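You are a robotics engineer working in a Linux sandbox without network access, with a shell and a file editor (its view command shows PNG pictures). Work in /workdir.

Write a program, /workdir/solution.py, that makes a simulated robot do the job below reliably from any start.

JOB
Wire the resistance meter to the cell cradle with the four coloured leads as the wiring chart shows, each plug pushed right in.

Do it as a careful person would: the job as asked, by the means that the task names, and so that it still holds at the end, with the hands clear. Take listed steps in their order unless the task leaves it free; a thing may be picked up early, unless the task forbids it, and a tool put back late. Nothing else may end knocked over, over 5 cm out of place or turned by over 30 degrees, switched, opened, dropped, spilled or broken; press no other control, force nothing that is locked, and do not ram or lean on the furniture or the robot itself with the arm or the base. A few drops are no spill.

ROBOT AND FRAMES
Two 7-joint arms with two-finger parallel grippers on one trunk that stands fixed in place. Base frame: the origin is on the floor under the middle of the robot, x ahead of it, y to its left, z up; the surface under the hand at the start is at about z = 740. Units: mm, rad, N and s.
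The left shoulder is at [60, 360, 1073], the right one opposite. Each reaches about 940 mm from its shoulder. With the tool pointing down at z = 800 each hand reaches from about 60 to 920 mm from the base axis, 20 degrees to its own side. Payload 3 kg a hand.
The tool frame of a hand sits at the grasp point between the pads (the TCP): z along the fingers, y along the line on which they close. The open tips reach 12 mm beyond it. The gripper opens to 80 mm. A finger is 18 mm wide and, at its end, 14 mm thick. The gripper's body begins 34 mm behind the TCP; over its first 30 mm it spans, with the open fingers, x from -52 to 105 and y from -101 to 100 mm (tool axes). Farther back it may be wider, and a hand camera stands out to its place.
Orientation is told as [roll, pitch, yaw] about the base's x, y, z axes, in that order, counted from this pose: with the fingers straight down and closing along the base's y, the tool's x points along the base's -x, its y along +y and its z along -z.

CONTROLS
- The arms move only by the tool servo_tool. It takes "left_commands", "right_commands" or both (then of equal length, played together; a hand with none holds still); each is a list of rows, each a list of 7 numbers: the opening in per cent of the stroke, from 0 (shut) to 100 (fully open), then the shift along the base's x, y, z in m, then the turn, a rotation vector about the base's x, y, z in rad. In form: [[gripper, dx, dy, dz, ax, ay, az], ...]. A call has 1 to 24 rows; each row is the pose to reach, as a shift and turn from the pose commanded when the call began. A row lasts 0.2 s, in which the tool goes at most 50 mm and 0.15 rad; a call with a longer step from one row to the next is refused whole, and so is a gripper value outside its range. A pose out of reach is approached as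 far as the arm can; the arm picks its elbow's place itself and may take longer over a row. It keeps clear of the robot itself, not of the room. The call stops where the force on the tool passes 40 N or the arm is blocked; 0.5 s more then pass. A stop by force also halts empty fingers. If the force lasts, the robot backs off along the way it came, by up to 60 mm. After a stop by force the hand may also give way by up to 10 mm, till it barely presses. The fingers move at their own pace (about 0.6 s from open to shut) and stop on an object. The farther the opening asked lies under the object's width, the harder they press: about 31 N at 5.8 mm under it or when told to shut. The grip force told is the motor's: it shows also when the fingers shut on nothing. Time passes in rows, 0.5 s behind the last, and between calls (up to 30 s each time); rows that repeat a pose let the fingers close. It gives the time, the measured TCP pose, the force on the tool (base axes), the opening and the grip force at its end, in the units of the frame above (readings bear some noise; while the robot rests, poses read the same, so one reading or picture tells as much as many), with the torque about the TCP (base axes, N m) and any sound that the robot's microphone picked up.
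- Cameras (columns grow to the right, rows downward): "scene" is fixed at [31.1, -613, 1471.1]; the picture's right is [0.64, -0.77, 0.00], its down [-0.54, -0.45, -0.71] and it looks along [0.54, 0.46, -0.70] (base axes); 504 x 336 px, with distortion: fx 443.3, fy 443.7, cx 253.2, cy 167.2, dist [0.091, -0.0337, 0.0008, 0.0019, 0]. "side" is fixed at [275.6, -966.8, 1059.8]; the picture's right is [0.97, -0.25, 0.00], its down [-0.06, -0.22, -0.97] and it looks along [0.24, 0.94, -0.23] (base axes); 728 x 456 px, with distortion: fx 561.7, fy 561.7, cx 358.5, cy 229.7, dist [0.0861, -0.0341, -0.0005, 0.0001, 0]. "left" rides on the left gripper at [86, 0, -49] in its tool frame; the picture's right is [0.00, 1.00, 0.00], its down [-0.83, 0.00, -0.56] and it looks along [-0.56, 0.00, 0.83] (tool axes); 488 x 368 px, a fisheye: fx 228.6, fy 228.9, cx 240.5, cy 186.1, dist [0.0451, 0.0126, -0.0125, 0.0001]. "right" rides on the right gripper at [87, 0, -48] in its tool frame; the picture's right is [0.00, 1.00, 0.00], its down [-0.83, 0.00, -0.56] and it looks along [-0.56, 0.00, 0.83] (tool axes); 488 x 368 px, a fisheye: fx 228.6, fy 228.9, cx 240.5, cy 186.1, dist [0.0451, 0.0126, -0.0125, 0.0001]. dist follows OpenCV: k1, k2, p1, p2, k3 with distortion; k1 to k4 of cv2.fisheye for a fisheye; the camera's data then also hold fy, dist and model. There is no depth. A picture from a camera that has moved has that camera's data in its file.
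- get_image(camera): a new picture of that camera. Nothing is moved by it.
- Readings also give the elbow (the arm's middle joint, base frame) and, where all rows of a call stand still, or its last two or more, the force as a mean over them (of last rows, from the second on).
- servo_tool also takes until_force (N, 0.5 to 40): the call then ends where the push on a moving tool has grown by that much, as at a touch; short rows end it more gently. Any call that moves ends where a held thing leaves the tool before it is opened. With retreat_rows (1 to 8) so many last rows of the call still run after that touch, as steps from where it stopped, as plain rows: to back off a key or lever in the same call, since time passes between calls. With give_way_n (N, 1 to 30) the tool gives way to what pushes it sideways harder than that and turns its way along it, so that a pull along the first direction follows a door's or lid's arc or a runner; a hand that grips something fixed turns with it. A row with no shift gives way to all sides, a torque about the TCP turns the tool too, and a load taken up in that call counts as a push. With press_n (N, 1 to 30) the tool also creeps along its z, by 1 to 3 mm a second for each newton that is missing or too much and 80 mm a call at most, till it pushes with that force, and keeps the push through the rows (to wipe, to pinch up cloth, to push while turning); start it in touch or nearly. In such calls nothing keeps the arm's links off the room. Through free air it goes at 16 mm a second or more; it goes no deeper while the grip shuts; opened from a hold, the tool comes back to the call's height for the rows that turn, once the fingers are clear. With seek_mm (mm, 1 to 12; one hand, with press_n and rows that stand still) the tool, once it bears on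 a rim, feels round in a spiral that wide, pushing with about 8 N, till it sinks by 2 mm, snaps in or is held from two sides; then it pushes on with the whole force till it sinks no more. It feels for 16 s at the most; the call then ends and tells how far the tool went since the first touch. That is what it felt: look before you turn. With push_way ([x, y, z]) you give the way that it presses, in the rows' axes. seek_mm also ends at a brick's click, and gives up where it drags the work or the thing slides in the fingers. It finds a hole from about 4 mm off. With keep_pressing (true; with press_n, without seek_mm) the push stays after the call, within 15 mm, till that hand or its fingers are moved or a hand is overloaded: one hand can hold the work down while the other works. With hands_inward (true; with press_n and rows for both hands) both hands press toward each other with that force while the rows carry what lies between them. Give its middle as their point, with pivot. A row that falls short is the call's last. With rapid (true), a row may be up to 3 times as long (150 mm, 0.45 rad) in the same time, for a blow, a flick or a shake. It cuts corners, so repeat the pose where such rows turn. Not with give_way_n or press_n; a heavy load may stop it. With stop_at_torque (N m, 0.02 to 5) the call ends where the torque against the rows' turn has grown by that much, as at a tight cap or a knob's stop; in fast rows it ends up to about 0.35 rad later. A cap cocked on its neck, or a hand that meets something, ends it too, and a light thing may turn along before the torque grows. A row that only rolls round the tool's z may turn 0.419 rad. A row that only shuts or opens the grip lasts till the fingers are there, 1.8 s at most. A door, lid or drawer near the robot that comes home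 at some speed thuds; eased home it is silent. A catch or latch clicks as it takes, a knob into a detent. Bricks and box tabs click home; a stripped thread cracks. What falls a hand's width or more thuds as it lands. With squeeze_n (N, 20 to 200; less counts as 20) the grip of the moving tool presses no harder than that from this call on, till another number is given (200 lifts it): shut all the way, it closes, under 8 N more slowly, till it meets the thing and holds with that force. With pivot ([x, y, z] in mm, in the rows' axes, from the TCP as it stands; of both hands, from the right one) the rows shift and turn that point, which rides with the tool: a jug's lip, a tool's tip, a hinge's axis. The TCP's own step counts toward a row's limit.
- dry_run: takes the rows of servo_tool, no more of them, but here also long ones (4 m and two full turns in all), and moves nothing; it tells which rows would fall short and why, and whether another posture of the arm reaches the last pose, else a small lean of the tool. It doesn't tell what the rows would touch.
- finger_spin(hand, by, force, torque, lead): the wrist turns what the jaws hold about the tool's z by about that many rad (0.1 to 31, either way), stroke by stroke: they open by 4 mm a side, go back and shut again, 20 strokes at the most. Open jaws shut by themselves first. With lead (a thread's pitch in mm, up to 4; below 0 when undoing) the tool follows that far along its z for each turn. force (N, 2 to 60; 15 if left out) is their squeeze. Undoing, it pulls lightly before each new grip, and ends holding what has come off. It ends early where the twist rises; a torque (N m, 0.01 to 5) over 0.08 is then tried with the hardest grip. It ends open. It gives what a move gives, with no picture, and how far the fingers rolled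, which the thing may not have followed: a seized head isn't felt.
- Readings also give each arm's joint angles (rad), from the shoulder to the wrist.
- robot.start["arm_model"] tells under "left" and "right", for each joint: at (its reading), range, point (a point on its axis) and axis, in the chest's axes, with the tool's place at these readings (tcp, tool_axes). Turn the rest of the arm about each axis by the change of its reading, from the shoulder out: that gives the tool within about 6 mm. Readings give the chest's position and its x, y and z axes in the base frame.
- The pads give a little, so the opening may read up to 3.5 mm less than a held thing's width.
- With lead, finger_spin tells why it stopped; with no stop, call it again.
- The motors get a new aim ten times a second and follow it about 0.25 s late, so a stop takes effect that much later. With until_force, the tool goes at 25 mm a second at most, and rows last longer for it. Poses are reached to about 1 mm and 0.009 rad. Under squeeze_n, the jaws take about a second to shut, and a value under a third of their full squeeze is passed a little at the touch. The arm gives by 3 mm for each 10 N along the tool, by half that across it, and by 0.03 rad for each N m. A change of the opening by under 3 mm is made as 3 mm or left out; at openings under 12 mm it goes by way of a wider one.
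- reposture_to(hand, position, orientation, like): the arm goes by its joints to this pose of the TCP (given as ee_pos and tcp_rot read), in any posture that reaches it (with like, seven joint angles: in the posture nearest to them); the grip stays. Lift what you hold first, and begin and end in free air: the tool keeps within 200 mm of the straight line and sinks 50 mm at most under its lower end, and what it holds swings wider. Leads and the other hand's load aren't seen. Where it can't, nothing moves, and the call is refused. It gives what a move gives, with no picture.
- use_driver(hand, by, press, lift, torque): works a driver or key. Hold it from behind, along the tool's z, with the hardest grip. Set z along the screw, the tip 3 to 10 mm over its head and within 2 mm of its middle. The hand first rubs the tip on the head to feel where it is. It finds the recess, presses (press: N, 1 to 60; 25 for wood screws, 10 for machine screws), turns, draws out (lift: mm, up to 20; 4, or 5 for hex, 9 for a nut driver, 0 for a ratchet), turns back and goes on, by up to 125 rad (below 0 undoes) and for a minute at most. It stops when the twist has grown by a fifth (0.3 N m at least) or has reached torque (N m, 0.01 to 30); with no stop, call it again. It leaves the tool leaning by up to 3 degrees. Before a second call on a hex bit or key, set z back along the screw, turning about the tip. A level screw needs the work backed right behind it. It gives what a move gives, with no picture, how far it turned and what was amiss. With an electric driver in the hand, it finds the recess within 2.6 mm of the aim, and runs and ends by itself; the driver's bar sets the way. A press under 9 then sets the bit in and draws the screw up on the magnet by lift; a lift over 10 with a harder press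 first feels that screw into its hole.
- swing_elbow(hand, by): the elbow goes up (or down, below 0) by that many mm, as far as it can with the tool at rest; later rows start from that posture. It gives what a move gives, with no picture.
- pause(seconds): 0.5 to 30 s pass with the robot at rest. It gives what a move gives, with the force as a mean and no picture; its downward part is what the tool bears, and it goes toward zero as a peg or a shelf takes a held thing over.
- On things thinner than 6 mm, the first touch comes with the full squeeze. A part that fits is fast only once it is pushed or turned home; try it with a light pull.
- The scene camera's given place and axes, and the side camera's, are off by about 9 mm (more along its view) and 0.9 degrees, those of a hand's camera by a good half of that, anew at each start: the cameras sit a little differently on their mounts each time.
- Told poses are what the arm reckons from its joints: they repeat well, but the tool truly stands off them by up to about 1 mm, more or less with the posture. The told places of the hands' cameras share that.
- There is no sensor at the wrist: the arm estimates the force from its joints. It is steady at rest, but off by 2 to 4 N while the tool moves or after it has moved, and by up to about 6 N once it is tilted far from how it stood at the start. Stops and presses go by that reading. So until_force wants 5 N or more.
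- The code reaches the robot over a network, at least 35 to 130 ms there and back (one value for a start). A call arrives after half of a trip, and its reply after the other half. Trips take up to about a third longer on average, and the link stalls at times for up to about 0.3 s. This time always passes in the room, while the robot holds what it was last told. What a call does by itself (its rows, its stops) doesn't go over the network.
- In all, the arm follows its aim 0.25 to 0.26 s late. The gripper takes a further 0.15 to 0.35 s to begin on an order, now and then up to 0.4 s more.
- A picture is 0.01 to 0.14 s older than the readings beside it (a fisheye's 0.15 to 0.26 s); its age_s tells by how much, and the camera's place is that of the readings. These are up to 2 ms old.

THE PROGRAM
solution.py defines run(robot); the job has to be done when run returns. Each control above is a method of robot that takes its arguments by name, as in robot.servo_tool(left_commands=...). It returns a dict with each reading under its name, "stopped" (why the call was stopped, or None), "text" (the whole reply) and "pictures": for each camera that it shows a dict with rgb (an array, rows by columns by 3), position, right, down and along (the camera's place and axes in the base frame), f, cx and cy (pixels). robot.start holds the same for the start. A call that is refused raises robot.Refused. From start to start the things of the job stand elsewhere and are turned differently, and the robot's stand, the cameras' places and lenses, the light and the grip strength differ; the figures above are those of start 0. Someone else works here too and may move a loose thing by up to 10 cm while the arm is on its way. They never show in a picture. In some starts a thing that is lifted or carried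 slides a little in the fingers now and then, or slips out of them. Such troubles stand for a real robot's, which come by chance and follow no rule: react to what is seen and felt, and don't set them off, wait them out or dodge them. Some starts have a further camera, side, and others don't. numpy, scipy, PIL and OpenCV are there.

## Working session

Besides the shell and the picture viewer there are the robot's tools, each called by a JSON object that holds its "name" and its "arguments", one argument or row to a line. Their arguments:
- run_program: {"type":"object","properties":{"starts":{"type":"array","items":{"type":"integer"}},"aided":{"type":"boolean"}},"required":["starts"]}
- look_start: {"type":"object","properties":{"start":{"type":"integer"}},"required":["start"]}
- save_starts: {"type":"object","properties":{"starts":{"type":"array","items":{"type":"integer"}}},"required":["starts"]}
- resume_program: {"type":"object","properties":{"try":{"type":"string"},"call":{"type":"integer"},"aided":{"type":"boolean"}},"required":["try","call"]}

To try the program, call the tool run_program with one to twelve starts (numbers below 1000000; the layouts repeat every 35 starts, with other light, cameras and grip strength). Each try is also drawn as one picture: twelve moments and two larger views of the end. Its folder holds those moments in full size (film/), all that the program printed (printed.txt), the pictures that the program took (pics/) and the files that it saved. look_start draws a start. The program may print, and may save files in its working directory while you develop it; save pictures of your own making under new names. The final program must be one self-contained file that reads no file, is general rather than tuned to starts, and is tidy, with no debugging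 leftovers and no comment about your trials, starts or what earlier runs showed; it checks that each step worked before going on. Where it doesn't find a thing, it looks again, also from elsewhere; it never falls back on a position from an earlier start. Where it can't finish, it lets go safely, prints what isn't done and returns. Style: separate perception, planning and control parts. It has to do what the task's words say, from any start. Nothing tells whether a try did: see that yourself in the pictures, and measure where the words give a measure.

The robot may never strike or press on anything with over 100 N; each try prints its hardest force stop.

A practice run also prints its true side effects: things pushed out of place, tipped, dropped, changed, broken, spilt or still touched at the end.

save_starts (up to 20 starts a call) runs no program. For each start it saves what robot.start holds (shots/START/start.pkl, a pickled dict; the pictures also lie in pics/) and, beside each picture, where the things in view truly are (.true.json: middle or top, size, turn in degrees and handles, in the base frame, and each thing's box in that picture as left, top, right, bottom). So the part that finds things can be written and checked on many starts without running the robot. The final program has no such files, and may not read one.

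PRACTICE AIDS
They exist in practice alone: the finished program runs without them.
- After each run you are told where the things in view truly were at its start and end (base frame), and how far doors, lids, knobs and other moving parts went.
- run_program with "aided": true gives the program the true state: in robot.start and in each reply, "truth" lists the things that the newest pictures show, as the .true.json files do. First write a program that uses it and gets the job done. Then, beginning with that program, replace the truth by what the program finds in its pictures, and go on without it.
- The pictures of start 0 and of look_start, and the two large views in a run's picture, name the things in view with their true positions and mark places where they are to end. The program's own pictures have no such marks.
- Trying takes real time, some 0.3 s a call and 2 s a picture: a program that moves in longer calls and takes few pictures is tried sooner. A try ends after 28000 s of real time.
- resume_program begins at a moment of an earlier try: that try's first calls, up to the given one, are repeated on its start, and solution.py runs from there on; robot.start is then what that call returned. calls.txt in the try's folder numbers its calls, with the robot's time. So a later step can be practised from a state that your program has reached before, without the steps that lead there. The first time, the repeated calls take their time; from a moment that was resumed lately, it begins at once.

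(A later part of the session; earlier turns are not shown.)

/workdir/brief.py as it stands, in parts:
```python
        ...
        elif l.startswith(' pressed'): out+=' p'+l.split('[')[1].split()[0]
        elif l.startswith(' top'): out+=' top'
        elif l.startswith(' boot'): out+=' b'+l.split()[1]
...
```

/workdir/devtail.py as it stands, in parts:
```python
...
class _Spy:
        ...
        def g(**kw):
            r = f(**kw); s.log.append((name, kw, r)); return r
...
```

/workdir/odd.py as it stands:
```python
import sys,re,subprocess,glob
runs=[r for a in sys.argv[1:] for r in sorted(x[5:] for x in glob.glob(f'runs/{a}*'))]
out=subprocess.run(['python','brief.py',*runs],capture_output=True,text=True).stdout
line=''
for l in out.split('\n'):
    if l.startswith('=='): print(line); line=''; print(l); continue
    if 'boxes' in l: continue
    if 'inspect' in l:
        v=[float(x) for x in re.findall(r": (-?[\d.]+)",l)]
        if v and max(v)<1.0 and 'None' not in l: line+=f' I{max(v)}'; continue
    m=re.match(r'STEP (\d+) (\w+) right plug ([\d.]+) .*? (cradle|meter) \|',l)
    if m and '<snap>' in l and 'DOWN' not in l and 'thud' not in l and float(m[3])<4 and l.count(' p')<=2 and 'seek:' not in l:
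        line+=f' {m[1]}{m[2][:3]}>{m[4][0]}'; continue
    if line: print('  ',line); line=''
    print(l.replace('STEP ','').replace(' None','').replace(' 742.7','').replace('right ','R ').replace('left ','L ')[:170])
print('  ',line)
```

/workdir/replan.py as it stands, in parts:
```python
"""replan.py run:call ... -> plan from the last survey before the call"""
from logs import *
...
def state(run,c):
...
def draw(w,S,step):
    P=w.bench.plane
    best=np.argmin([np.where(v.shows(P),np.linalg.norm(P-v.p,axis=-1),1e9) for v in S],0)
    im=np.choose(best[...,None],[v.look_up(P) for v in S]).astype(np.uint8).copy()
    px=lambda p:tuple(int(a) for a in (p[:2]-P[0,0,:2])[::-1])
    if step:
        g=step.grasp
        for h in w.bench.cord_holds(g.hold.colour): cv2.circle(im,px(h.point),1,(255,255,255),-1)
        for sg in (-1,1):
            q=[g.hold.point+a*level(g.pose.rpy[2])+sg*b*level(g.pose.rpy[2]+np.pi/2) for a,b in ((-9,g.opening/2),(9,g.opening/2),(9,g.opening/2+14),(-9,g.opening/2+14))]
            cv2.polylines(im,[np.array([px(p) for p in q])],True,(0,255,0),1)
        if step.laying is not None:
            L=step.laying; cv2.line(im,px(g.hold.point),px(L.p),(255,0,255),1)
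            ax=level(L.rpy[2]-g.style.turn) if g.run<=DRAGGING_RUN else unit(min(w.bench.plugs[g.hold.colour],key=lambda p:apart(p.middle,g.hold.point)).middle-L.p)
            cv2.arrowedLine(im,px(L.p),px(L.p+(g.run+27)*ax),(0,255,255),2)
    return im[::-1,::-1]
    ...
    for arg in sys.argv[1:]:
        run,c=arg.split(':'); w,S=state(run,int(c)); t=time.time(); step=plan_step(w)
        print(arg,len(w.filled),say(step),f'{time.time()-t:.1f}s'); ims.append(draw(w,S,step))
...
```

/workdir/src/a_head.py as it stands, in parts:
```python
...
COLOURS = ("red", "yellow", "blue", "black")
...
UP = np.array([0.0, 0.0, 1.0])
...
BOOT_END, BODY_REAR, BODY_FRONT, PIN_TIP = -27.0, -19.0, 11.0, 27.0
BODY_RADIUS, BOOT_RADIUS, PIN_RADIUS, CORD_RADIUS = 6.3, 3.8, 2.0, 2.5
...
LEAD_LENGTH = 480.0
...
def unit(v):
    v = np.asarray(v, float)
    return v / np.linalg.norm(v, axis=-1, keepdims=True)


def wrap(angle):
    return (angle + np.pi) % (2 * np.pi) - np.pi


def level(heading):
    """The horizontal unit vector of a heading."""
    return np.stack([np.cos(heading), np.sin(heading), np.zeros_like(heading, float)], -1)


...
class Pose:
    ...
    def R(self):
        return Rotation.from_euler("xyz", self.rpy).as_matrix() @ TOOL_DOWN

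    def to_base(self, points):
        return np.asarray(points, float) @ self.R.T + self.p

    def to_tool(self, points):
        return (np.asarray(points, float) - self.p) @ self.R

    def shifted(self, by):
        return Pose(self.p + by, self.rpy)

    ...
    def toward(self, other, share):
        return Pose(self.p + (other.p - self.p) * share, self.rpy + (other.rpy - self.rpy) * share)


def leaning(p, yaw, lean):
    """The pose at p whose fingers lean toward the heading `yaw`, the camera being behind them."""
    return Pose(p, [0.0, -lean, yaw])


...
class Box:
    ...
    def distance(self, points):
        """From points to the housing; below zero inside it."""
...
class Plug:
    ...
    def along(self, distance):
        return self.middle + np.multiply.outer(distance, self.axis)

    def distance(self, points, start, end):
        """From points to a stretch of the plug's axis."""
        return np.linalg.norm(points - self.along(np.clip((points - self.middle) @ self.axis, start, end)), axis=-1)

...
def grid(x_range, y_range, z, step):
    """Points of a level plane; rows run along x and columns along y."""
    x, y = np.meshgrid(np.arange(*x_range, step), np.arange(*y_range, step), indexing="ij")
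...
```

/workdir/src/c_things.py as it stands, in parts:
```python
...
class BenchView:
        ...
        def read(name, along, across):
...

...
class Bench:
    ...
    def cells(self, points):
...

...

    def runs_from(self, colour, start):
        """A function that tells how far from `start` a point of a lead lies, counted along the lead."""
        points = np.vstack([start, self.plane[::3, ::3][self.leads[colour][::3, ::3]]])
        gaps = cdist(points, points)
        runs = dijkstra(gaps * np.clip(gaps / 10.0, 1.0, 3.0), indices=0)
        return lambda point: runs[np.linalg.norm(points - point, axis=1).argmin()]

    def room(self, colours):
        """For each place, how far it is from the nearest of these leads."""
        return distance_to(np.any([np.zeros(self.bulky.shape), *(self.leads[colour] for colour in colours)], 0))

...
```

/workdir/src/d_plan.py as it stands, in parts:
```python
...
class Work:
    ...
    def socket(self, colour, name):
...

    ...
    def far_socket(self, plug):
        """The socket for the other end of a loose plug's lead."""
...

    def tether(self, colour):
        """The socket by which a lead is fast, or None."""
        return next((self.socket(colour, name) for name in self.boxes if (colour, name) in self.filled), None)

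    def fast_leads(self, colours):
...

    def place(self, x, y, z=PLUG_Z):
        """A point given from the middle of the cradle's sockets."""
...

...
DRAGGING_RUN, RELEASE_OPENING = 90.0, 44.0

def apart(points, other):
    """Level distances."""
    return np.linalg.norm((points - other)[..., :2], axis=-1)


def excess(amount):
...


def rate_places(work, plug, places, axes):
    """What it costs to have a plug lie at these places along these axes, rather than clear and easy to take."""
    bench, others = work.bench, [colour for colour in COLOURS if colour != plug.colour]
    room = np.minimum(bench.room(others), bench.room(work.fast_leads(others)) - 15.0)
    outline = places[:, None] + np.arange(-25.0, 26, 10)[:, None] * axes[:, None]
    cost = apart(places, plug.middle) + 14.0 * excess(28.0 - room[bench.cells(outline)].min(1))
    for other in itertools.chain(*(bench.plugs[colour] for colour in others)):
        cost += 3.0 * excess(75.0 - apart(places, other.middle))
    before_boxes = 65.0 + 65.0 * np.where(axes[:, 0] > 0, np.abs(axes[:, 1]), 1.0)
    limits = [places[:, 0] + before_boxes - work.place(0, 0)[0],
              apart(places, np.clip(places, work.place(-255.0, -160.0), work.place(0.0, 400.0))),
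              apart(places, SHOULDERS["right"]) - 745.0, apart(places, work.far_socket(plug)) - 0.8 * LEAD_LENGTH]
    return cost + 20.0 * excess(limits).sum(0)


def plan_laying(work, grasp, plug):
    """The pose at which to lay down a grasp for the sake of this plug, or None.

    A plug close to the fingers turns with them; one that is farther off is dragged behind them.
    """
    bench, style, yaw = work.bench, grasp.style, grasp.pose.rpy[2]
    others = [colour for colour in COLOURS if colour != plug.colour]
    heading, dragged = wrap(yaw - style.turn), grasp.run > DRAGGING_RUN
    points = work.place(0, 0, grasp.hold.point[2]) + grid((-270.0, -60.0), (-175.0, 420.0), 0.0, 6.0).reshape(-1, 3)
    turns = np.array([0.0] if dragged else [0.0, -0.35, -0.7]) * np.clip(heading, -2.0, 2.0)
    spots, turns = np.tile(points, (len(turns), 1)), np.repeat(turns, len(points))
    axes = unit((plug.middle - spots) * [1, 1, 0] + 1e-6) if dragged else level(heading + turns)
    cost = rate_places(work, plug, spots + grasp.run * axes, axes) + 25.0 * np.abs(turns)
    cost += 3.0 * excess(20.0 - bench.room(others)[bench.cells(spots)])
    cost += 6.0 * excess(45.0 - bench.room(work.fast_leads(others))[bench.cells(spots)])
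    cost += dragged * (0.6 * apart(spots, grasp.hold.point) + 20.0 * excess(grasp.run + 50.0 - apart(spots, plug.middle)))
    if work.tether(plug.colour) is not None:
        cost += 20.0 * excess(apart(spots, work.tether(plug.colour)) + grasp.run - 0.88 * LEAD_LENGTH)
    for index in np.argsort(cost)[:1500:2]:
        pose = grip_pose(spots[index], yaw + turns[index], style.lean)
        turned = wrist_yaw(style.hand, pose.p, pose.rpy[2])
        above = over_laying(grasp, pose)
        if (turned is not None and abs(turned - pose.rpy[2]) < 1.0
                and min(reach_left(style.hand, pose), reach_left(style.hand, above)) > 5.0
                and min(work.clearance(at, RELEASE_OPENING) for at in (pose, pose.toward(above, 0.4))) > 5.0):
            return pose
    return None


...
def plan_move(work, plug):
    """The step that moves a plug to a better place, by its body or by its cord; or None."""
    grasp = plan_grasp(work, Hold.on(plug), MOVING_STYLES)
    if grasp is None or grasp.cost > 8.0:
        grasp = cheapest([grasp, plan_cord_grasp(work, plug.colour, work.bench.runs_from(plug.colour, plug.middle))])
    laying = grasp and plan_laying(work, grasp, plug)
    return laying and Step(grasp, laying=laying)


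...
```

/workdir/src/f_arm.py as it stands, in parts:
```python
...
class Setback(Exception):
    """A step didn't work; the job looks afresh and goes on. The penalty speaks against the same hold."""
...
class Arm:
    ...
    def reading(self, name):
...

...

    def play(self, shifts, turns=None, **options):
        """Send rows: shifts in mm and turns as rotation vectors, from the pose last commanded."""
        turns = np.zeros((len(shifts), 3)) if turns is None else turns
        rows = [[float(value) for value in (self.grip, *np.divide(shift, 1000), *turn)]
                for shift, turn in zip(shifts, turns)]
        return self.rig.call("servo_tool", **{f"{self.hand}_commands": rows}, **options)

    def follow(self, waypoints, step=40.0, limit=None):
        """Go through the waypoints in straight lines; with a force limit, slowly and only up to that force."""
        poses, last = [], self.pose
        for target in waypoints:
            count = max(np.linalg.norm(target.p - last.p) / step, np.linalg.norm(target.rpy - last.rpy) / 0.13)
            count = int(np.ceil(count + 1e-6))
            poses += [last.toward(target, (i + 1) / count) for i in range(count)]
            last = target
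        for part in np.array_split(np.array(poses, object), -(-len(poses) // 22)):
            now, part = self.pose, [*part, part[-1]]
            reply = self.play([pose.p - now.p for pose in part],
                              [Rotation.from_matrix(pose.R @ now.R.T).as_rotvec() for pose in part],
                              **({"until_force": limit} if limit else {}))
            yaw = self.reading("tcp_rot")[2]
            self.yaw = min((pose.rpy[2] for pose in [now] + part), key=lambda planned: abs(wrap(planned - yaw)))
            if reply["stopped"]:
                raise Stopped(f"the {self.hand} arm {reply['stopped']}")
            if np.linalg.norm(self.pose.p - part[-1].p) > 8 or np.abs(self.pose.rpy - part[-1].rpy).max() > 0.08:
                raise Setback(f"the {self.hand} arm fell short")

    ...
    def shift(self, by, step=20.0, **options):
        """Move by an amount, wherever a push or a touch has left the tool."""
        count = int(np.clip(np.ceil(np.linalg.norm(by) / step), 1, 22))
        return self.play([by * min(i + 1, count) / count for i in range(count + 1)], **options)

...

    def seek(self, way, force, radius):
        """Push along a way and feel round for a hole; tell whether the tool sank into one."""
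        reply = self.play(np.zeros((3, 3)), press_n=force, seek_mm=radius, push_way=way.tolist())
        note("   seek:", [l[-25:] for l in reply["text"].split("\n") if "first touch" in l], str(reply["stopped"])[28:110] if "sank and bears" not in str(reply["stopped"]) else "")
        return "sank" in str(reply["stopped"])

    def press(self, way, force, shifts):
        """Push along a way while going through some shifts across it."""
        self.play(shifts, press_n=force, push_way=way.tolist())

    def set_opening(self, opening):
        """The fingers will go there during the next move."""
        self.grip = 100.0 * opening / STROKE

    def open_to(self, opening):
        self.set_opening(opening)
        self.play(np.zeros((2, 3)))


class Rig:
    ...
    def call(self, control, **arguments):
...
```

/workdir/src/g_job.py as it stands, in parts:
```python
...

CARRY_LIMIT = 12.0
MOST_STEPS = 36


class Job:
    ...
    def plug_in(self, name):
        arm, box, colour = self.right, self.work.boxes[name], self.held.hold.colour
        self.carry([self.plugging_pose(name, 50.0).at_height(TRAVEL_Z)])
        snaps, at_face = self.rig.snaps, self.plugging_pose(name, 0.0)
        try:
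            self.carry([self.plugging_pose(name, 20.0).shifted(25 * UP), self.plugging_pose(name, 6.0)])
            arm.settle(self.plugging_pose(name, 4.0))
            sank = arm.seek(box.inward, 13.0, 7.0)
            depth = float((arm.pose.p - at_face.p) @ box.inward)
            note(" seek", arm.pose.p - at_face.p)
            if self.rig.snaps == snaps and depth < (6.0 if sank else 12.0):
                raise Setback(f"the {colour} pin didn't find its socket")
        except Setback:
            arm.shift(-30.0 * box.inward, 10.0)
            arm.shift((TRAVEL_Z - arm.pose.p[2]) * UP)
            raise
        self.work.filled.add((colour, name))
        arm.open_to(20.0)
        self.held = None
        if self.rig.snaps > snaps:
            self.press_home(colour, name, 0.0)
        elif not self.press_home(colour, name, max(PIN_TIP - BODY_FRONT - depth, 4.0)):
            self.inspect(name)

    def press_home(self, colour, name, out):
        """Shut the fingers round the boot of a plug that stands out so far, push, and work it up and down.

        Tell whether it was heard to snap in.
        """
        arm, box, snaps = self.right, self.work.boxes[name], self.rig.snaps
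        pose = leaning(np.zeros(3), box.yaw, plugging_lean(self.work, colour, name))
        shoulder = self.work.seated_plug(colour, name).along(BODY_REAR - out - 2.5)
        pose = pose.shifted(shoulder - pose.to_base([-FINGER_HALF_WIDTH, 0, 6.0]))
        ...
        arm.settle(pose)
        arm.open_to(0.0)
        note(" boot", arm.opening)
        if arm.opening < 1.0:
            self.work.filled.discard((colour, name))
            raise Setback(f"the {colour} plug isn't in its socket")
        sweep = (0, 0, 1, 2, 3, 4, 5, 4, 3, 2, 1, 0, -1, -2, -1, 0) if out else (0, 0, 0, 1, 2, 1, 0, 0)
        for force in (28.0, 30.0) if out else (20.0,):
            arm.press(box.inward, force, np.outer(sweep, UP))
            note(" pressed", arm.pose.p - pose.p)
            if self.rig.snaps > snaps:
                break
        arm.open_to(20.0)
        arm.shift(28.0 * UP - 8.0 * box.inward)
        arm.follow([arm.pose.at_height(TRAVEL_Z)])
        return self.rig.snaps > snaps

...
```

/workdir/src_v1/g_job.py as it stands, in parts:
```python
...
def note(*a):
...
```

View /workdir/v/a.png

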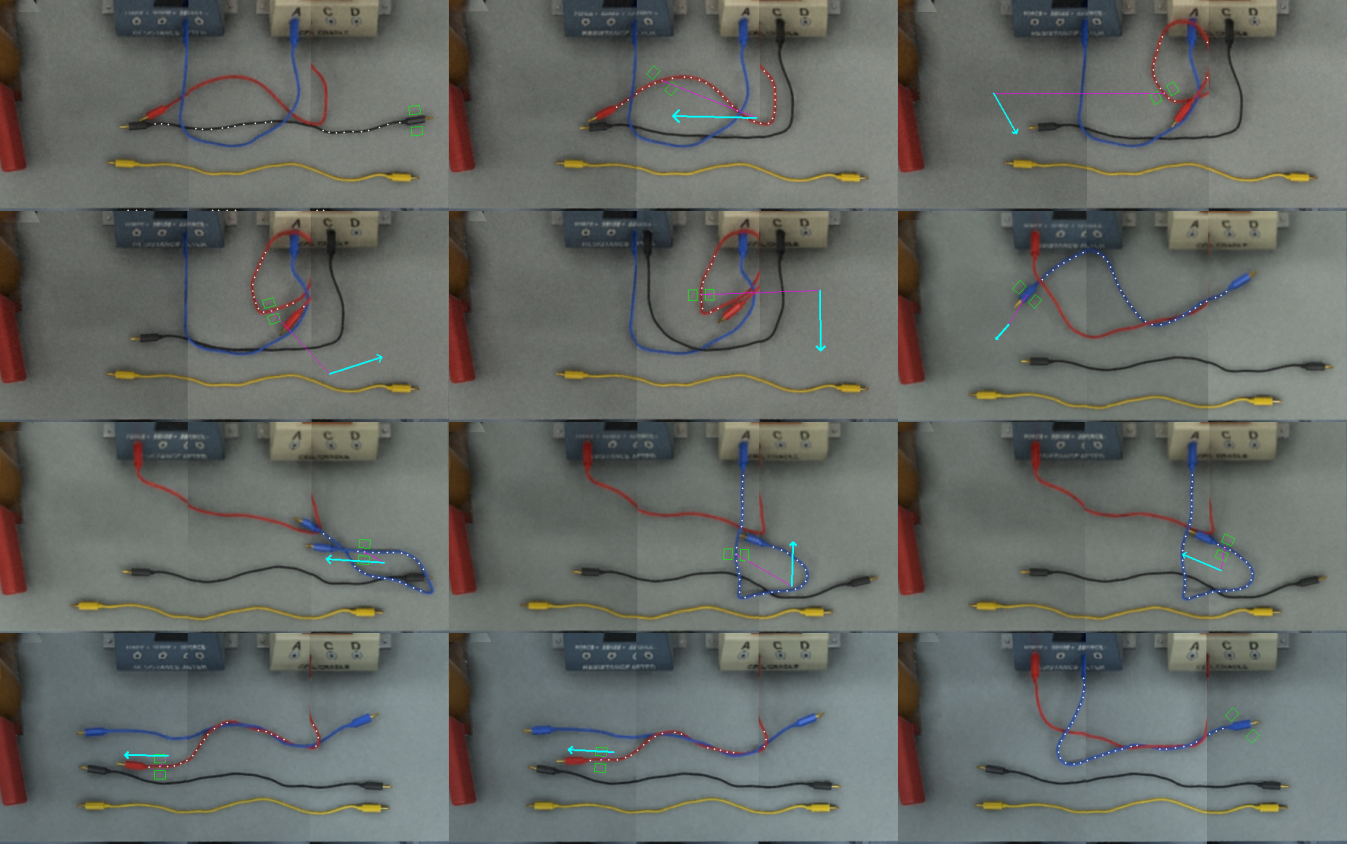

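```bash
cd /workdir && python - <<'E'
p='src/d_plan.py'; s=open(p).read()
old=s[s.index("    bench, style, yaw = work.bench, grasp.style"):s.index("    for index in np.argsort(cost)")]
s=s.replace(old,'''    bench, style, yaw = work.bench, grasp.style, grasp.pose.rpy[2]
    others = [colour for colour in COLOURS if colour != plug.colour]
    heading, rest = wrap(yaw - style.turn), LEAD_LENGTH - grasp.run
    spots = work.place(0, 0, grasp.hold.point[2]) + grid((-270.0, -60.0), (-175.0, 420.0), 0.0, 6.0).reshape(-1, 3)
    if grasp.run > DRAGGING_RUN:
        axes = unit((plug.middle - spots) * [1, 1, 0] + 1e-6)
        turns = np.clip(wrap(np.arctan2(axes[:, 1], axes[:, 0]) - heading), -0.7, 0.7)
        cost = apart(spots, grasp.hold.point) + 10.0 * excess(grasp.run + 40.0 - apart(spots, plug.middle))
    else:
        spots, turns = np.tile(spots, (3, 1)), np.repeat([0.0, -0.35, -0.7], len(spots)) * np.clip(heading, -2.0, 2.0)
        axes, cost = level(heading + turns), 25.0 * np.abs(turns)
    cost += rate_places(work, plug, spots + grasp.run * axes, axes)
    cost += 3.0 * excess(20.0 - bench.room(others)[bench.cells(spots)])
    cost += 6.0 * excess(45.0 - bench.room(work.fast_leads(others))[bench.cells(spots)])
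    cost += 4.0 * excess(0.55 * rest - apart(spots, work.other_end(plug)))
    cost += 4.0 * excess(spots[:, 0] - 90.0 * np.cos(heading + turns) - work.place(-80.0, 0)[0])
    if work.tether(plug.colour) is not None:
        cost += 20.0 * excess(apart(spots, work.tether(plug.colour)) - (rest - 60.0))
''')
s=s.replace('''        cost += 3.0 * excess(75.0 - apart(places, other.middle))
''','''        cost += 3.0 * excess(75.0 - apart(places, other.middle))
    cost += 4.0 * excess(200.0 - apart(places, work.other_end(plug)))
''')
s=s.replace('''    def tether(self, colour):''','''    def other_end(self, plug):
        """Where the other end of a loose plug's lead is, or else is to go."""
        ends = [other.middle for other in self.bench.plugs[plug.colour] if apart(other.middle, plug.middle) > 12.0]
        return ends[0] if ends else self.far_socket(plug)

    def tether(self, colour):''')
old=s[s.index("def apart("):s.index("def rate_places(")]
s=s.replace(old,"")
s=s.replace("work.bench.runs_from(plug.colour, plug.middle))])","work.bench.runs_from_plug(plug))])")
open(p,'w').write(s)
p='src/a_head.py'; s=open(p).read()
s=s.replace('''def level(heading)''',old+'''def level(heading)''')
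open(p,'w').write(s)
p='src/c_things.py'; s=open(p).read()
old=s[s.index("    def runs_from("):s.index("    def room(")]
s=s.replace(old,'''    def runs_from(self, colour, start, offset=0.0):
        """A function that tells how far from `start` a point of a cord lies, counted along the cord."""
        points = self.plane[::3, ::3][self.leads[colour][::3, ::3]]
        for plug in self.plugs[colour]:
            points = points[plug.distance(points, BODY_REAR + 6.0, PIN_TIP) > BODY_RADIUS + 4.0]
        points = np.vstack([start, points])
        gaps = cdist(points, points)
        runs = dijkstra(gaps * np.clip(gaps / 8.0, 1.0, 3.0), indices=0) + offset
        return lambda point: runs[apart(points, point).argmin()]

    def runs_from_plug(self, plug):
        return self.runs_from(plug.colour, plug.along(BOOT_END), -BOOT_END)

''')
open(p,'w').write(s)

p='src/f_arm.py'; s=open(p).read()
old=s[s.index("    def play(self"):s.index("    def follow(self")]
s=s.replace(old,'''    def play(self, poses, **options):
        """Send a row for each pose, as a shift and a turn from where the tool is."""
        now = self.pose
        rows = [[self.grip, *((pose.p - now.p) / 1000), *Rotation.from_matrix(pose.R @ now.R.T).as_rotvec()]
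                for pose in poses]
        reply = self.rig.call("servo_tool", **{f"{self.hand}_commands": np.array(rows).tolist()}, **options)
        yaw = self.reading("tcp_rot")[2]
        self.yaw = min((pose.rpy[2] for pose in [now, *poses]), key=lambda planned: abs(wrap(planned - yaw)))
        return reply

''')
old=s[s.index("            now, part = self.pose"):s.index('            if reply["stopped"]:')]
s=s.replace(old,'''            reply = self.play([*part, part[-1]], **({"until_force": limit} if limit else {}))
''')
s=s.replace("self.play([by * min(i + 1, count) / count for i in range(count + 1)], **options)","self.play([self.pose.shifted(by * min(i + 1, count) / count) for i in range(count + 1)], **options)")
old=s[s.index("    def seek(self"):s.index("    def set_opening")]
s=s.replace(old,'''    def seek(self, way, force, radius):
        """Push along a way and feel round for a hole; tell how far the tool sank after the first touch."""
        reply = self.play([self.pose] * 3, press_n=force, seek_mm=radius, push_way=way.tolist())
        note("   seek:", [l[-25:] for l in reply["text"].split("\\n") if "first touch" in l], str(reply["stopped"])[28:110] if "sank and bears" not in str(reply["stopped"]) else "")
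        went = reply.get(f"the {self.hand} tool went since the first touch")
        return float(np.dot(went, way)) if went is not None and "sank" in str(reply["stopped"]) else 0.0

    def press(self, way, force, poses):
        """Push along a way while going through some poses."""
        self.play(poses, press_n=force, push_way=way.tolist())

''')
s=s.replace("self.play(np.zeros((2, 3)))","self.play([self.pose] * 2)")
open(p,'w').write(s)

p='src/g_job.py'; s=open(p).read()
old=s[s.index("            sank = arm.seek("):s.index("        except Setback:\n            arm.shift(-30")]
s=s.replace(old,'''            sunk = arm.seek(box.inward, 13.0, 7.0)
            depth = float((arm.pose.p - at_face.p) @ box.inward)
            note(" seek", arm.pose.p - at_face.p)
            if self.rig.snaps == snaps and sunk < 5.0 and depth < 9.0:
                depth += self.tilt_in(name, nose_up=arm.pose.p[2] < at_face.p[2] - 1.0)
''')
s=s.replace("max(PIN_TIP - BODY_FRONT - depth, 4.0)","max(PIN_TIP - BODY_FRONT - depth, 5.0)")
s=s.replace('''    def press_home(self''','''    def tilt_in(self, name, nose_up):
        """Work in a plug that sits askew in the fingers, by tilting it about its tip; tell how much it gained."""
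        arm, box, colour = self.right, self.work.boxes[name], self.held.hold.colour
        mouth = self.work.socket(colour, name) + 2.0 * box.inward
        tip, lean = arm.pose.to_tool(mouth), -arm.pose.rpy[1]
        for tilt in [lean - 0.12] * int(nose_up) + list(np.linspace(lean, STEEPEST_LEAN, 4)[1:]):
            pose = leaning(np.zeros(3), box.yaw, tilt)
            pose = pose.shifted(mouth - pose.to_base(tip))
            arm.press(box.inward, 13.0, [arm.pose.toward(pose, min(row / 6, 1.0)) for row in range(9)])
            gain = float((arm.pose.to_base(tip) - mouth) @ box.inward)
            note(" tilt", round(tilt, 2), round(gain, 1))
            if gain > 3.0:
                return gain
        raise Setback(f"the {colour} pin didn't find its socket")

    def press_home(self''')
s=s.replace("arm.press(box.inward, force, np.outer(sweep, UP))","arm.press(box.inward, force, [arm.pose.shifted(rise * UP) for rise in sweep])")
s=s.replace("CARRY_LIMIT = 12.0\n","CARRY_LIMIT = 12.0\nSTEEPEST_LEAN = 0.58\n")
open(p,'w').write(s)
p='brief.py'; s=open(p).read()
s=s.replace("        elif l.startswith(' top')","        elif l.startswith(' tilt'): out+=' TILT'+l[5:]\n        elif l.startswith(' top')")
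open(p,'w').write(s)
p='odd.py'; s=open(p).read()
s=s.replace("and 'DOWN' not in l","and 'DOWN' not in l and 'TILT' not in l")
open(p,'w').write(s)
p='replan.py'; s=open(p).read()
s=s.replace("ax=level(L.rpy[2]-g.style.turn) if g.run<=DRAGGING_RUN else unit(min(w.bench.plugs[g.hold.colour],key=lambda p:apart(p.middle,g.hold.point)).middle-L.p)","ax=level(L.rpy[2]-g.style.turn)")
s=s.replace("        run,c=arg.split(':'); w,S=state(run,int(c));","        run,c,*h=arg.split(':'); w,S=state(run,int(c)); w.handled.update(h);")
open(p,'w').write(s)
E
./build.sh; python replan.py 016_start4:160 016_start4:177 016_start15:21 016_start15:103 016_start15:186 014_start31:21 014_start31:105 014_start2:40:blue 014_start18:21 014_start33:40:blue 013_start23:279 013_start31:178
```

```text
016_start4:160 4 red right cord c13.0 [0.45 2.42] None (117, array([ 464., -243.]), np.float64(1.72)) 1.3s
016_start4:177 4 red right cord c9.7 [0.45 3.65] None (71, array([537.,   0.]), np.float64(3.65)) 0.5s
016_start15:21 0 red right cord c11.2 [-0.25  0.7 ] None (110, array([ 516., -191.]), np.float64(0.94)) 0.9s
016_start15:103 2 blue right plug c6.0 [0.45 2.41] None (5, array([601.,  80.]), np.float64(1.71)) 1.6s
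016_start15:186 3 blue right cord c8.4 [-0.25  1.14] None (51, array([ 522., -335.]), np.float64(1.14)) 0.2s
014_start31:21 0 red right cord c11.5 [-0.25  0.79] None (136, array([511., -46.]), np.float64(0.39)) 0.8s
014_start31:105 2 blue right cord c11.8 [-0.25  1.02] None (112, array([553., 110.]), np.float64(0.32)) 0.9s
014_start2:40:blue 0 blue right cord c14.7 [-0.25 -0.24] None (219, array([ 511., -181.]), np.float64(-0.55)) 0.7s
014_start18:21 0 red right cord c14.3 [-0.25 -1.41] None (161, array([ 418., -163.]), np.float64(-0.71)) 1.2s
014_start33:40:blue 0 blue right cord c14.6 [-0.    1.64] None (169, array([ 443., -165.]), np.float64(2.34)) 1.2s
013_start23:279 7 red right cord c16.2 [-0.25  1.02] None (253, array([ 640., -398.]), np.float64(1.33)) 0.7s
013_start31:178 6 red right cord c14.7 [-0.    1.54] None (156, array([ 526., -434.]), np.float64(2.24)) 1.9s
```

View /workdir/v/a.png

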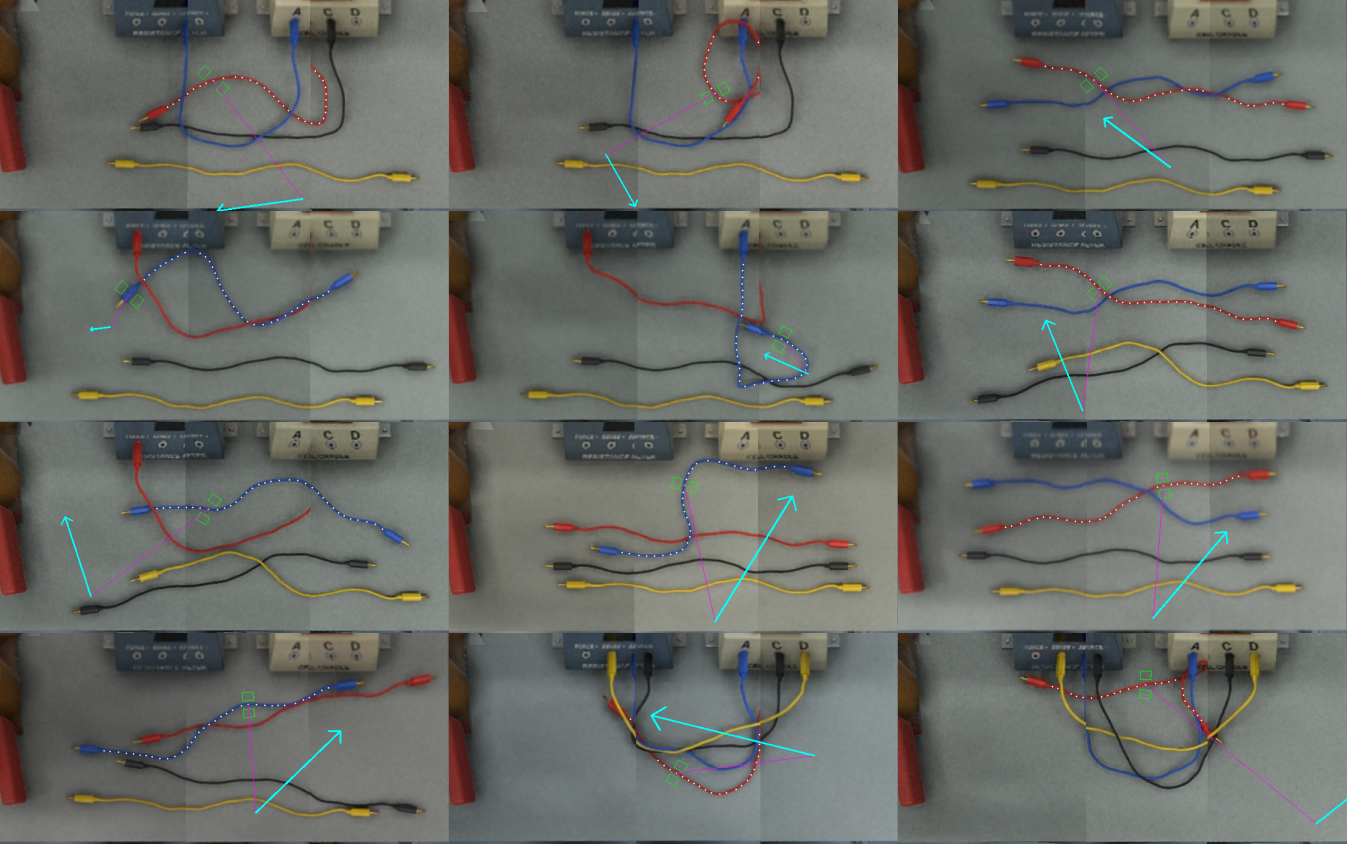

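```bash
cd /workdir && ls && wc -l src/*.py && cat build.sh devtail.py && cat src/a_head.py
```

```text
__pycache__
at.py
brief.py
build.sh
crop.py
dev.py
devtail.py
exp_head.py
exp_survey.py
lib.py
logs.py
mont.py
odd.py
pics
replan.py
runs
shots
showlog.py
solution.py
src
src_v1
src_v2
start0
surv.py
t1.py
t10.py
t11.py
t12.py
t13.py
t14.py
t15.py
t16.py
t17.py
t18.py
t19.py
t2.py
t20.py
t21.py
t22.py
t23.py
t3.py
t4.py
t5.py
t6.py
t7.py
t8.py
t9.py
truth.py
v
x0.pkl
  276 src/a_head.py
  157 src/b_calib.py
  304 src/c_things.py
  354 src/d_plan.py
  133 src/f_arm.py
  319 src/g_job.py
 1543 total
#!/bin/bash
cd /workdir; cat src/*.py devtail.py > solution.py; python -m py_compile solution.py


# ---- dev logging
import pickle as _pk
def note(*a):
    print(*[np.round(x, 2) if isinstance(x, (np.ndarray, float)) else x for x in a])
np.set_printoptions(suppress=True)
class _Spy:
    def __init__(s, robot):
        s._r = robot; s.start = robot.start; s.Refused = robot.Refused; s.log = [('start', {}, robot.start)]
    def __getattr__(s, name):
        f = getattr(s._r, name)
        def g(**kw):
            r = f(**kw); s.log.append((name, kw, r)); return r
        return g
_run = run
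def run(robot):
    global SPY
    SPY = _Spy(robot)
    import contextlib, io
    buf = io.StringIO()
    try:
        with contextlib.redirect_stdout(buf): _run(SPY)
    finally:
        _pk.dump(SPY.log, open('log.pkl', 'wb')); open('notes.txt', 'w').write(buf.getvalue())
"""Wire the resistance meter to the cell cradle with four leads, as the wiring chart shows.

Parts: geometry, perception, planning, control, and the job that ties them together.
Units are mm, rad and N in the base frame unless a name or a comment says otherwise.
"""
import itertools
from collections import Counter
from contextlib import suppress
from dataclasses import dataclass, field, replace

import cv2
import numpy as np
from scipy import ndimage
from scipy.optimize import least_squares, minimize
from scipy.sparse.csgraph import dijkstra
from scipy.spatial.distance import cdist
from scipy.spatial.transform import Rotation

COLOURS = ("red", "yellow", "blue", "black")
HANDS = ("right", "left")
UP = np.array([0.0, 0.0, 1.0])

# The bench and the equipment.
BENCH_Z = 740.0
SOCKET_Z = BENCH_Z + 34.0
SOCKET_PITCH = 38.0
BOX_HALF_WIDTH, BOX_DEPTH, BOXES_APART = 89.0, 100.0, 256.0
BOX_HEIGHT = {"meter": 76.0, "cradle": 64.0}
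FRAME_Z, FRAME_HALF, FRAME_BEHIND_FACE = BENCH_Z + 63.0, (35.0, 53.0), 47.0
BENCH_SPAN_X, BENCH_SPAN_Y = (-292.0, 60.0), (-209.0, 540.0)  # from the cradle's sockets
CHART_BEHIND_FACE, CHART_TILT = 117.0, 0.466

# A plug, along its axis from its middle toward the pin.
BOOT_END, BODY_REAR, BODY_FRONT, PIN_TIP = -27.0, -19.0, 11.0, 27.0
BODY_RADIUS, BOOT_RADIUS, PIN_RADIUS, CORD_RADIUS = 6.3, 3.8, 2.0, 2.5
GRIP_ON_BODY = -5.0
PLUG_Z = BENCH_Z + 6.5
LEAD_LENGTH = 480.0

# The gripper, in its tool frame.
TOOL_DOWN = np.diag([-1.0, 1.0, -1.0])
STROKE = 80.0
FINGER_TIP, FINGER_HALF_WIDTH, FINGER_THICK = 12.0, 9.0, 14.0
PAD_NEAR, PAD_FAR, PAD_THICK, PAD_TIP, PAD_ROOT = 9.5, -9.5, 9.3, 9.0, -5.4
HAND_BLOCKS = (((-22.0, 22.0), (-101.0, 101.0), (-50.0, -34.0)),
               ((-30.0, 30.0), (-101.0, 101.0), (-95.0, -52.0)),
               ((-53.0, -25.0), (-21.0, 21.0), (-85.0, -41.0)),
               ((74.0, 114.0), (-16.0, 16.0), (-85.0, -40.0)))

# The arms.
SHOULDERS = {"right": np.array([60.0, -360.0, 1073.0]), "left": np.array([60.0, 360.0, 1073.0])}
WRIST_BEHIND_TCP, WRIST_OFFSET, ARM_SPAN = 207.0, 88.0, 702.0


# ======================================================================= geometry

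def unit(v):
    v = np.asarray(v, float)
    return v / np.linalg.norm(v, axis=-1, keepdims=True)


def wrap(angle):
    return (angle + np.pi) % (2 * np.pi) - np.pi


def apart(points, other):
    """Level distances."""
    return np.linalg.norm((points - other)[..., :2], axis=-1)


def excess(amount):
    return np.clip(amount, 0, None)


def level(heading):
    """The horizontal unit vector of a heading."""
    return np.stack([np.cos(heading), np.sin(heading), np.zeros_like(heading, float)], -1)


def heading_of(v):
    return float(np.arctan2(v[1], v[0]))


@dataclass
class Pose:
    """A tool pose: the TCP and [roll, pitch, yaw], with the yaw not wrapped."""
    p: np.ndarray
    rpy: np.ndarray

    def __post_init__(self):
        self.p, self.rpy = np.array(self.p, float), np.array(self.rpy, float)

    @property
    def R(self):
        return Rotation.from_euler("xyz", self.rpy).as_matrix() @ TOOL_DOWN

    def to_base(self, points):
        return np.asarray(points, float) @ self.R.T + self.p

    def to_tool(self, points):
        return (np.asarray(points, float) - self.p) @ self.R

    def shifted(self, by):
        return Pose(self.p + by, self.rpy)

    def at_height(self, z):
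        return Pose([self.p[0], self.p[1], z], self.rpy)

    def toward(self, other, share):
        return Pose(self.p + (other.p - self.p) * share, self.rpy + (other.rpy - self.rpy) * share)


def leaning(p, yaw, lean):
    """The pose at p whose fingers lean toward the heading `yaw`, the camera being behind them."""
    return Pose(p, [0.0, -lean, yaw])


@dataclass
class Box:
    """The meter or the cradle: the middle of its row of sockets and the heading into them."""
    name: str
    middle: np.ndarray
    yaw: float

    @property
    def inward(self):
        return level(self.yaw)

    @property
    def left(self):
        return level(self.yaw + np.pi / 2)

    def socket(self, index):
        """Sockets are counted from the left, as on the chart."""
        return self.middle + self.left * SOCKET_PITCH * (1.5 - index)

    def distance(self, points):
        """From points to the housing; below zero inside it."""
        d = np.asarray(points, float) - self.middle
        out = np.stack([np.abs(d @ self.inward - BOX_DEPTH / 2) - BOX_DEPTH / 2,
                        np.abs(d @ self.left) - BOX_HALF_WIDTH,
                        np.asarray(points)[..., 2] - BENCH_Z - BOX_HEIGHT[self.name]], -1)
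        return np.linalg.norm(np.maximum(out, 0), axis=-1) + np.minimum(out.max(-1), 0)


@dataclass
class Plug:
    """A level plug: its middle, the heading of its pin, and how sure the sighting is."""
    colour: str
    middle: np.ndarray
    heading: float
    score: float = 0.0

    @property
    def axis(self):
        return level(self.heading)

    def along(self, distance):
        return self.middle + np.multiply.outer(distance, self.axis)

    def distance(self, points, start, end):
        """From points to a stretch of the plug's axis."""
        return np.linalg.norm(points - self.along(np.clip((points - self.middle) @ self.axis, start, end)), axis=-1)

    def rims(self, start, end, radius):
        """Points round both ends of a cylinder on the plug's axis."""
        side = level(self.heading + np.pi / 2)
        turn = np.arange(16)[:, None] * np.pi / 8
        ring = radius * (np.cos(turn) * side + np.sin(turn) * UP)
        return np.vstack([self.along(start) + ring, self.along(end) + ring])


@dataclass
class Hold:
    """A place where a lead can be taken, with the lead's heading there: on a plug's body, or on the cord."""
    colour: str
    point: np.ndarray
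    heading: float
    plug: Plug = None

    @classmethod
    def on(cls, plug):
        return cls(plug.colour, plug.along(GRIP_ON_BODY), plug.heading, plug)

    @property
    def radius(self):
        return BODY_RADIUS if self.plug else CORD_RADIUS


class View:
    """A picture with its lens and its place; a hand camera's also knows the tool's pose."""

    def __init__(self, picture, tool=None, opening=None):
        self.rgb = np.asarray(picture["rgb"], np.float32)
        self.focal = np.array([picture["f"], picture.get("fy", picture["f"])], float)
        self.centre = np.array([picture["cx"], picture["cy"]], float)
        self.dist = np.array(picture.get("dist", np.zeros(5)), float)
        self.fisheye = picture.get("model") == "fisheye"
        self.p = np.array(picture["position"], float)
        axes = np.array([picture["right"], picture["down"], picture["along"]], float).T
        self.R = Rotation.from_matrix(axes).as_matrix()
        self.tool, self.opening = tool, opening

    def mount(self, mount):
        """Place the camera by its mount: position and rotation vector in the tool frame."""
        self.p = self.tool.to_base(mount[:3])
        self.R = self.tool.R @ Rotation.from_rotvec(mount[3:]).as_matrix()
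        return self

    def told_mount(self):
        return np.r_[self.tool.to_tool(self.p), Rotation.from_matrix(self.tool.R.T @ self.R).as_rotvec()]

    def project(self, points):
        q = (np.asarray(points, float) - self.p) @ self.R
        k = self.dist
        if self.fisheye:
            r = np.hypot(q[..., 0], q[..., 1]) + 1e-9
            angle = np.minimum(np.arctan2(r, q[..., 2]), 1.45)
            a2 = angle * angle
            bent = angle * (1 + a2 * (k[0] + a2 * (k[1] + a2 * (k[2] + a2 * k[3]))))
            xy = q[..., :2] * (bent / r)[..., None]
        else:
            a, b = (np.clip(q[..., i] / np.maximum(q[..., 2], 1.0), -1.2, 1.2) for i in (0, 1))
            r2 = a * a + b * b
            gain = 1 + r2 * (k[0] + r2 * (k[1] + r2 * k[4]))
            xy = np.stack([a * gain + 2 * k[2] * a * b + k[3] * (r2 + 2 * a * a),
                           b * gain + k[2] * (r2 + 2 * b * b) + 2 * k[3] * a * b], -1)
        return xy * self.focal + self.centre

    def shows(self, points):
        """Which points lie in the picture and aren't hidden by the camera's own gripper."""
        points = np.asarray(points, float)
        uv = self.project(points)
        height, width = self.rgb.shape[:2]
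        seen = (uv > 2).all(-1) & (uv[..., 0] < width - 3) & (uv[..., 1] < height - 3)
        if self.fisheye:
            seen &= np.linalg.norm((uv - self.centre) / self.focal, axis=-1) < 1.12
        if self.tool is not None:
            eye = self.tool.to_tool(self.p)
            ray = self.tool.to_tool(points) - eye
            for x in (11.0, 0.0, -11.0):
                share = (x - eye[0]) / np.minimum(ray[..., 0], -1e-6)
                side = np.abs(eye[1] + share * ray[..., 1]) - self.opening / 2
                z = eye[2] + share * ray[..., 2]
                finger = (z < PAD_TIP + 2) & (side > -2) & (side < 17 + np.clip(PAD_ROOT + 2 - z, 0, 14))
                seen &= ~((share < 1) & (finger | (z < -27)))
        return seen

    def rays(self, uv):
        """The directions, in the base frame, in which pixels of a fisheye look."""
        xy = (np.asarray(uv, float) - self.centre) / self.focal
        bent = np.linalg.norm(xy, axis=-1, keepdims=True) + 1e-9
        angle, k = bent, self.dist
        for _ in range(6):
            a2 = np.minimum(angle * angle, 2.0)
            angle = bent / (1 + a2 * (k[0] + a2 * (k[1] + a2 * (k[2] + a2 * k[3]))))
        return np.concatenate([xy / bent * np.sin(angle), np.cos(angle)], -1) @ self.R.T

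    def look_up(self, points, image=None):
        return sample(self.rgb if image is None else image, self.project(points))


def sample(image, uv):
    """Bilinear samples of an image at pixel places of any shape."""
    flat = np.asarray(uv, np.float32).reshape(-1, 2)
    padded = np.zeros((-(-len(flat) // 1024) * 1024, 2), np.float32)
    padded[:len(flat)] = flat
    out = cv2.remap(image, padded.reshape(-1, 1024, 2), None, cv2.INTER_LINEAR, borderMode=cv2.BORDER_REPLICATE)
    return out.reshape((-1,) + image.shape[2:])[:len(flat)].reshape(np.shape(uv)[:-1] + image.shape[2:])


def grid(x_range, y_range, z, step):
    """Points of a level plane; rows run along x and columns along y."""
    x, y = np.meshgrid(np.arange(*x_range, step), np.arange(*y_range, step), indexing="ij")
    return np.stack([x, y, np.full_like(x, z)], -1).astype(float)
```

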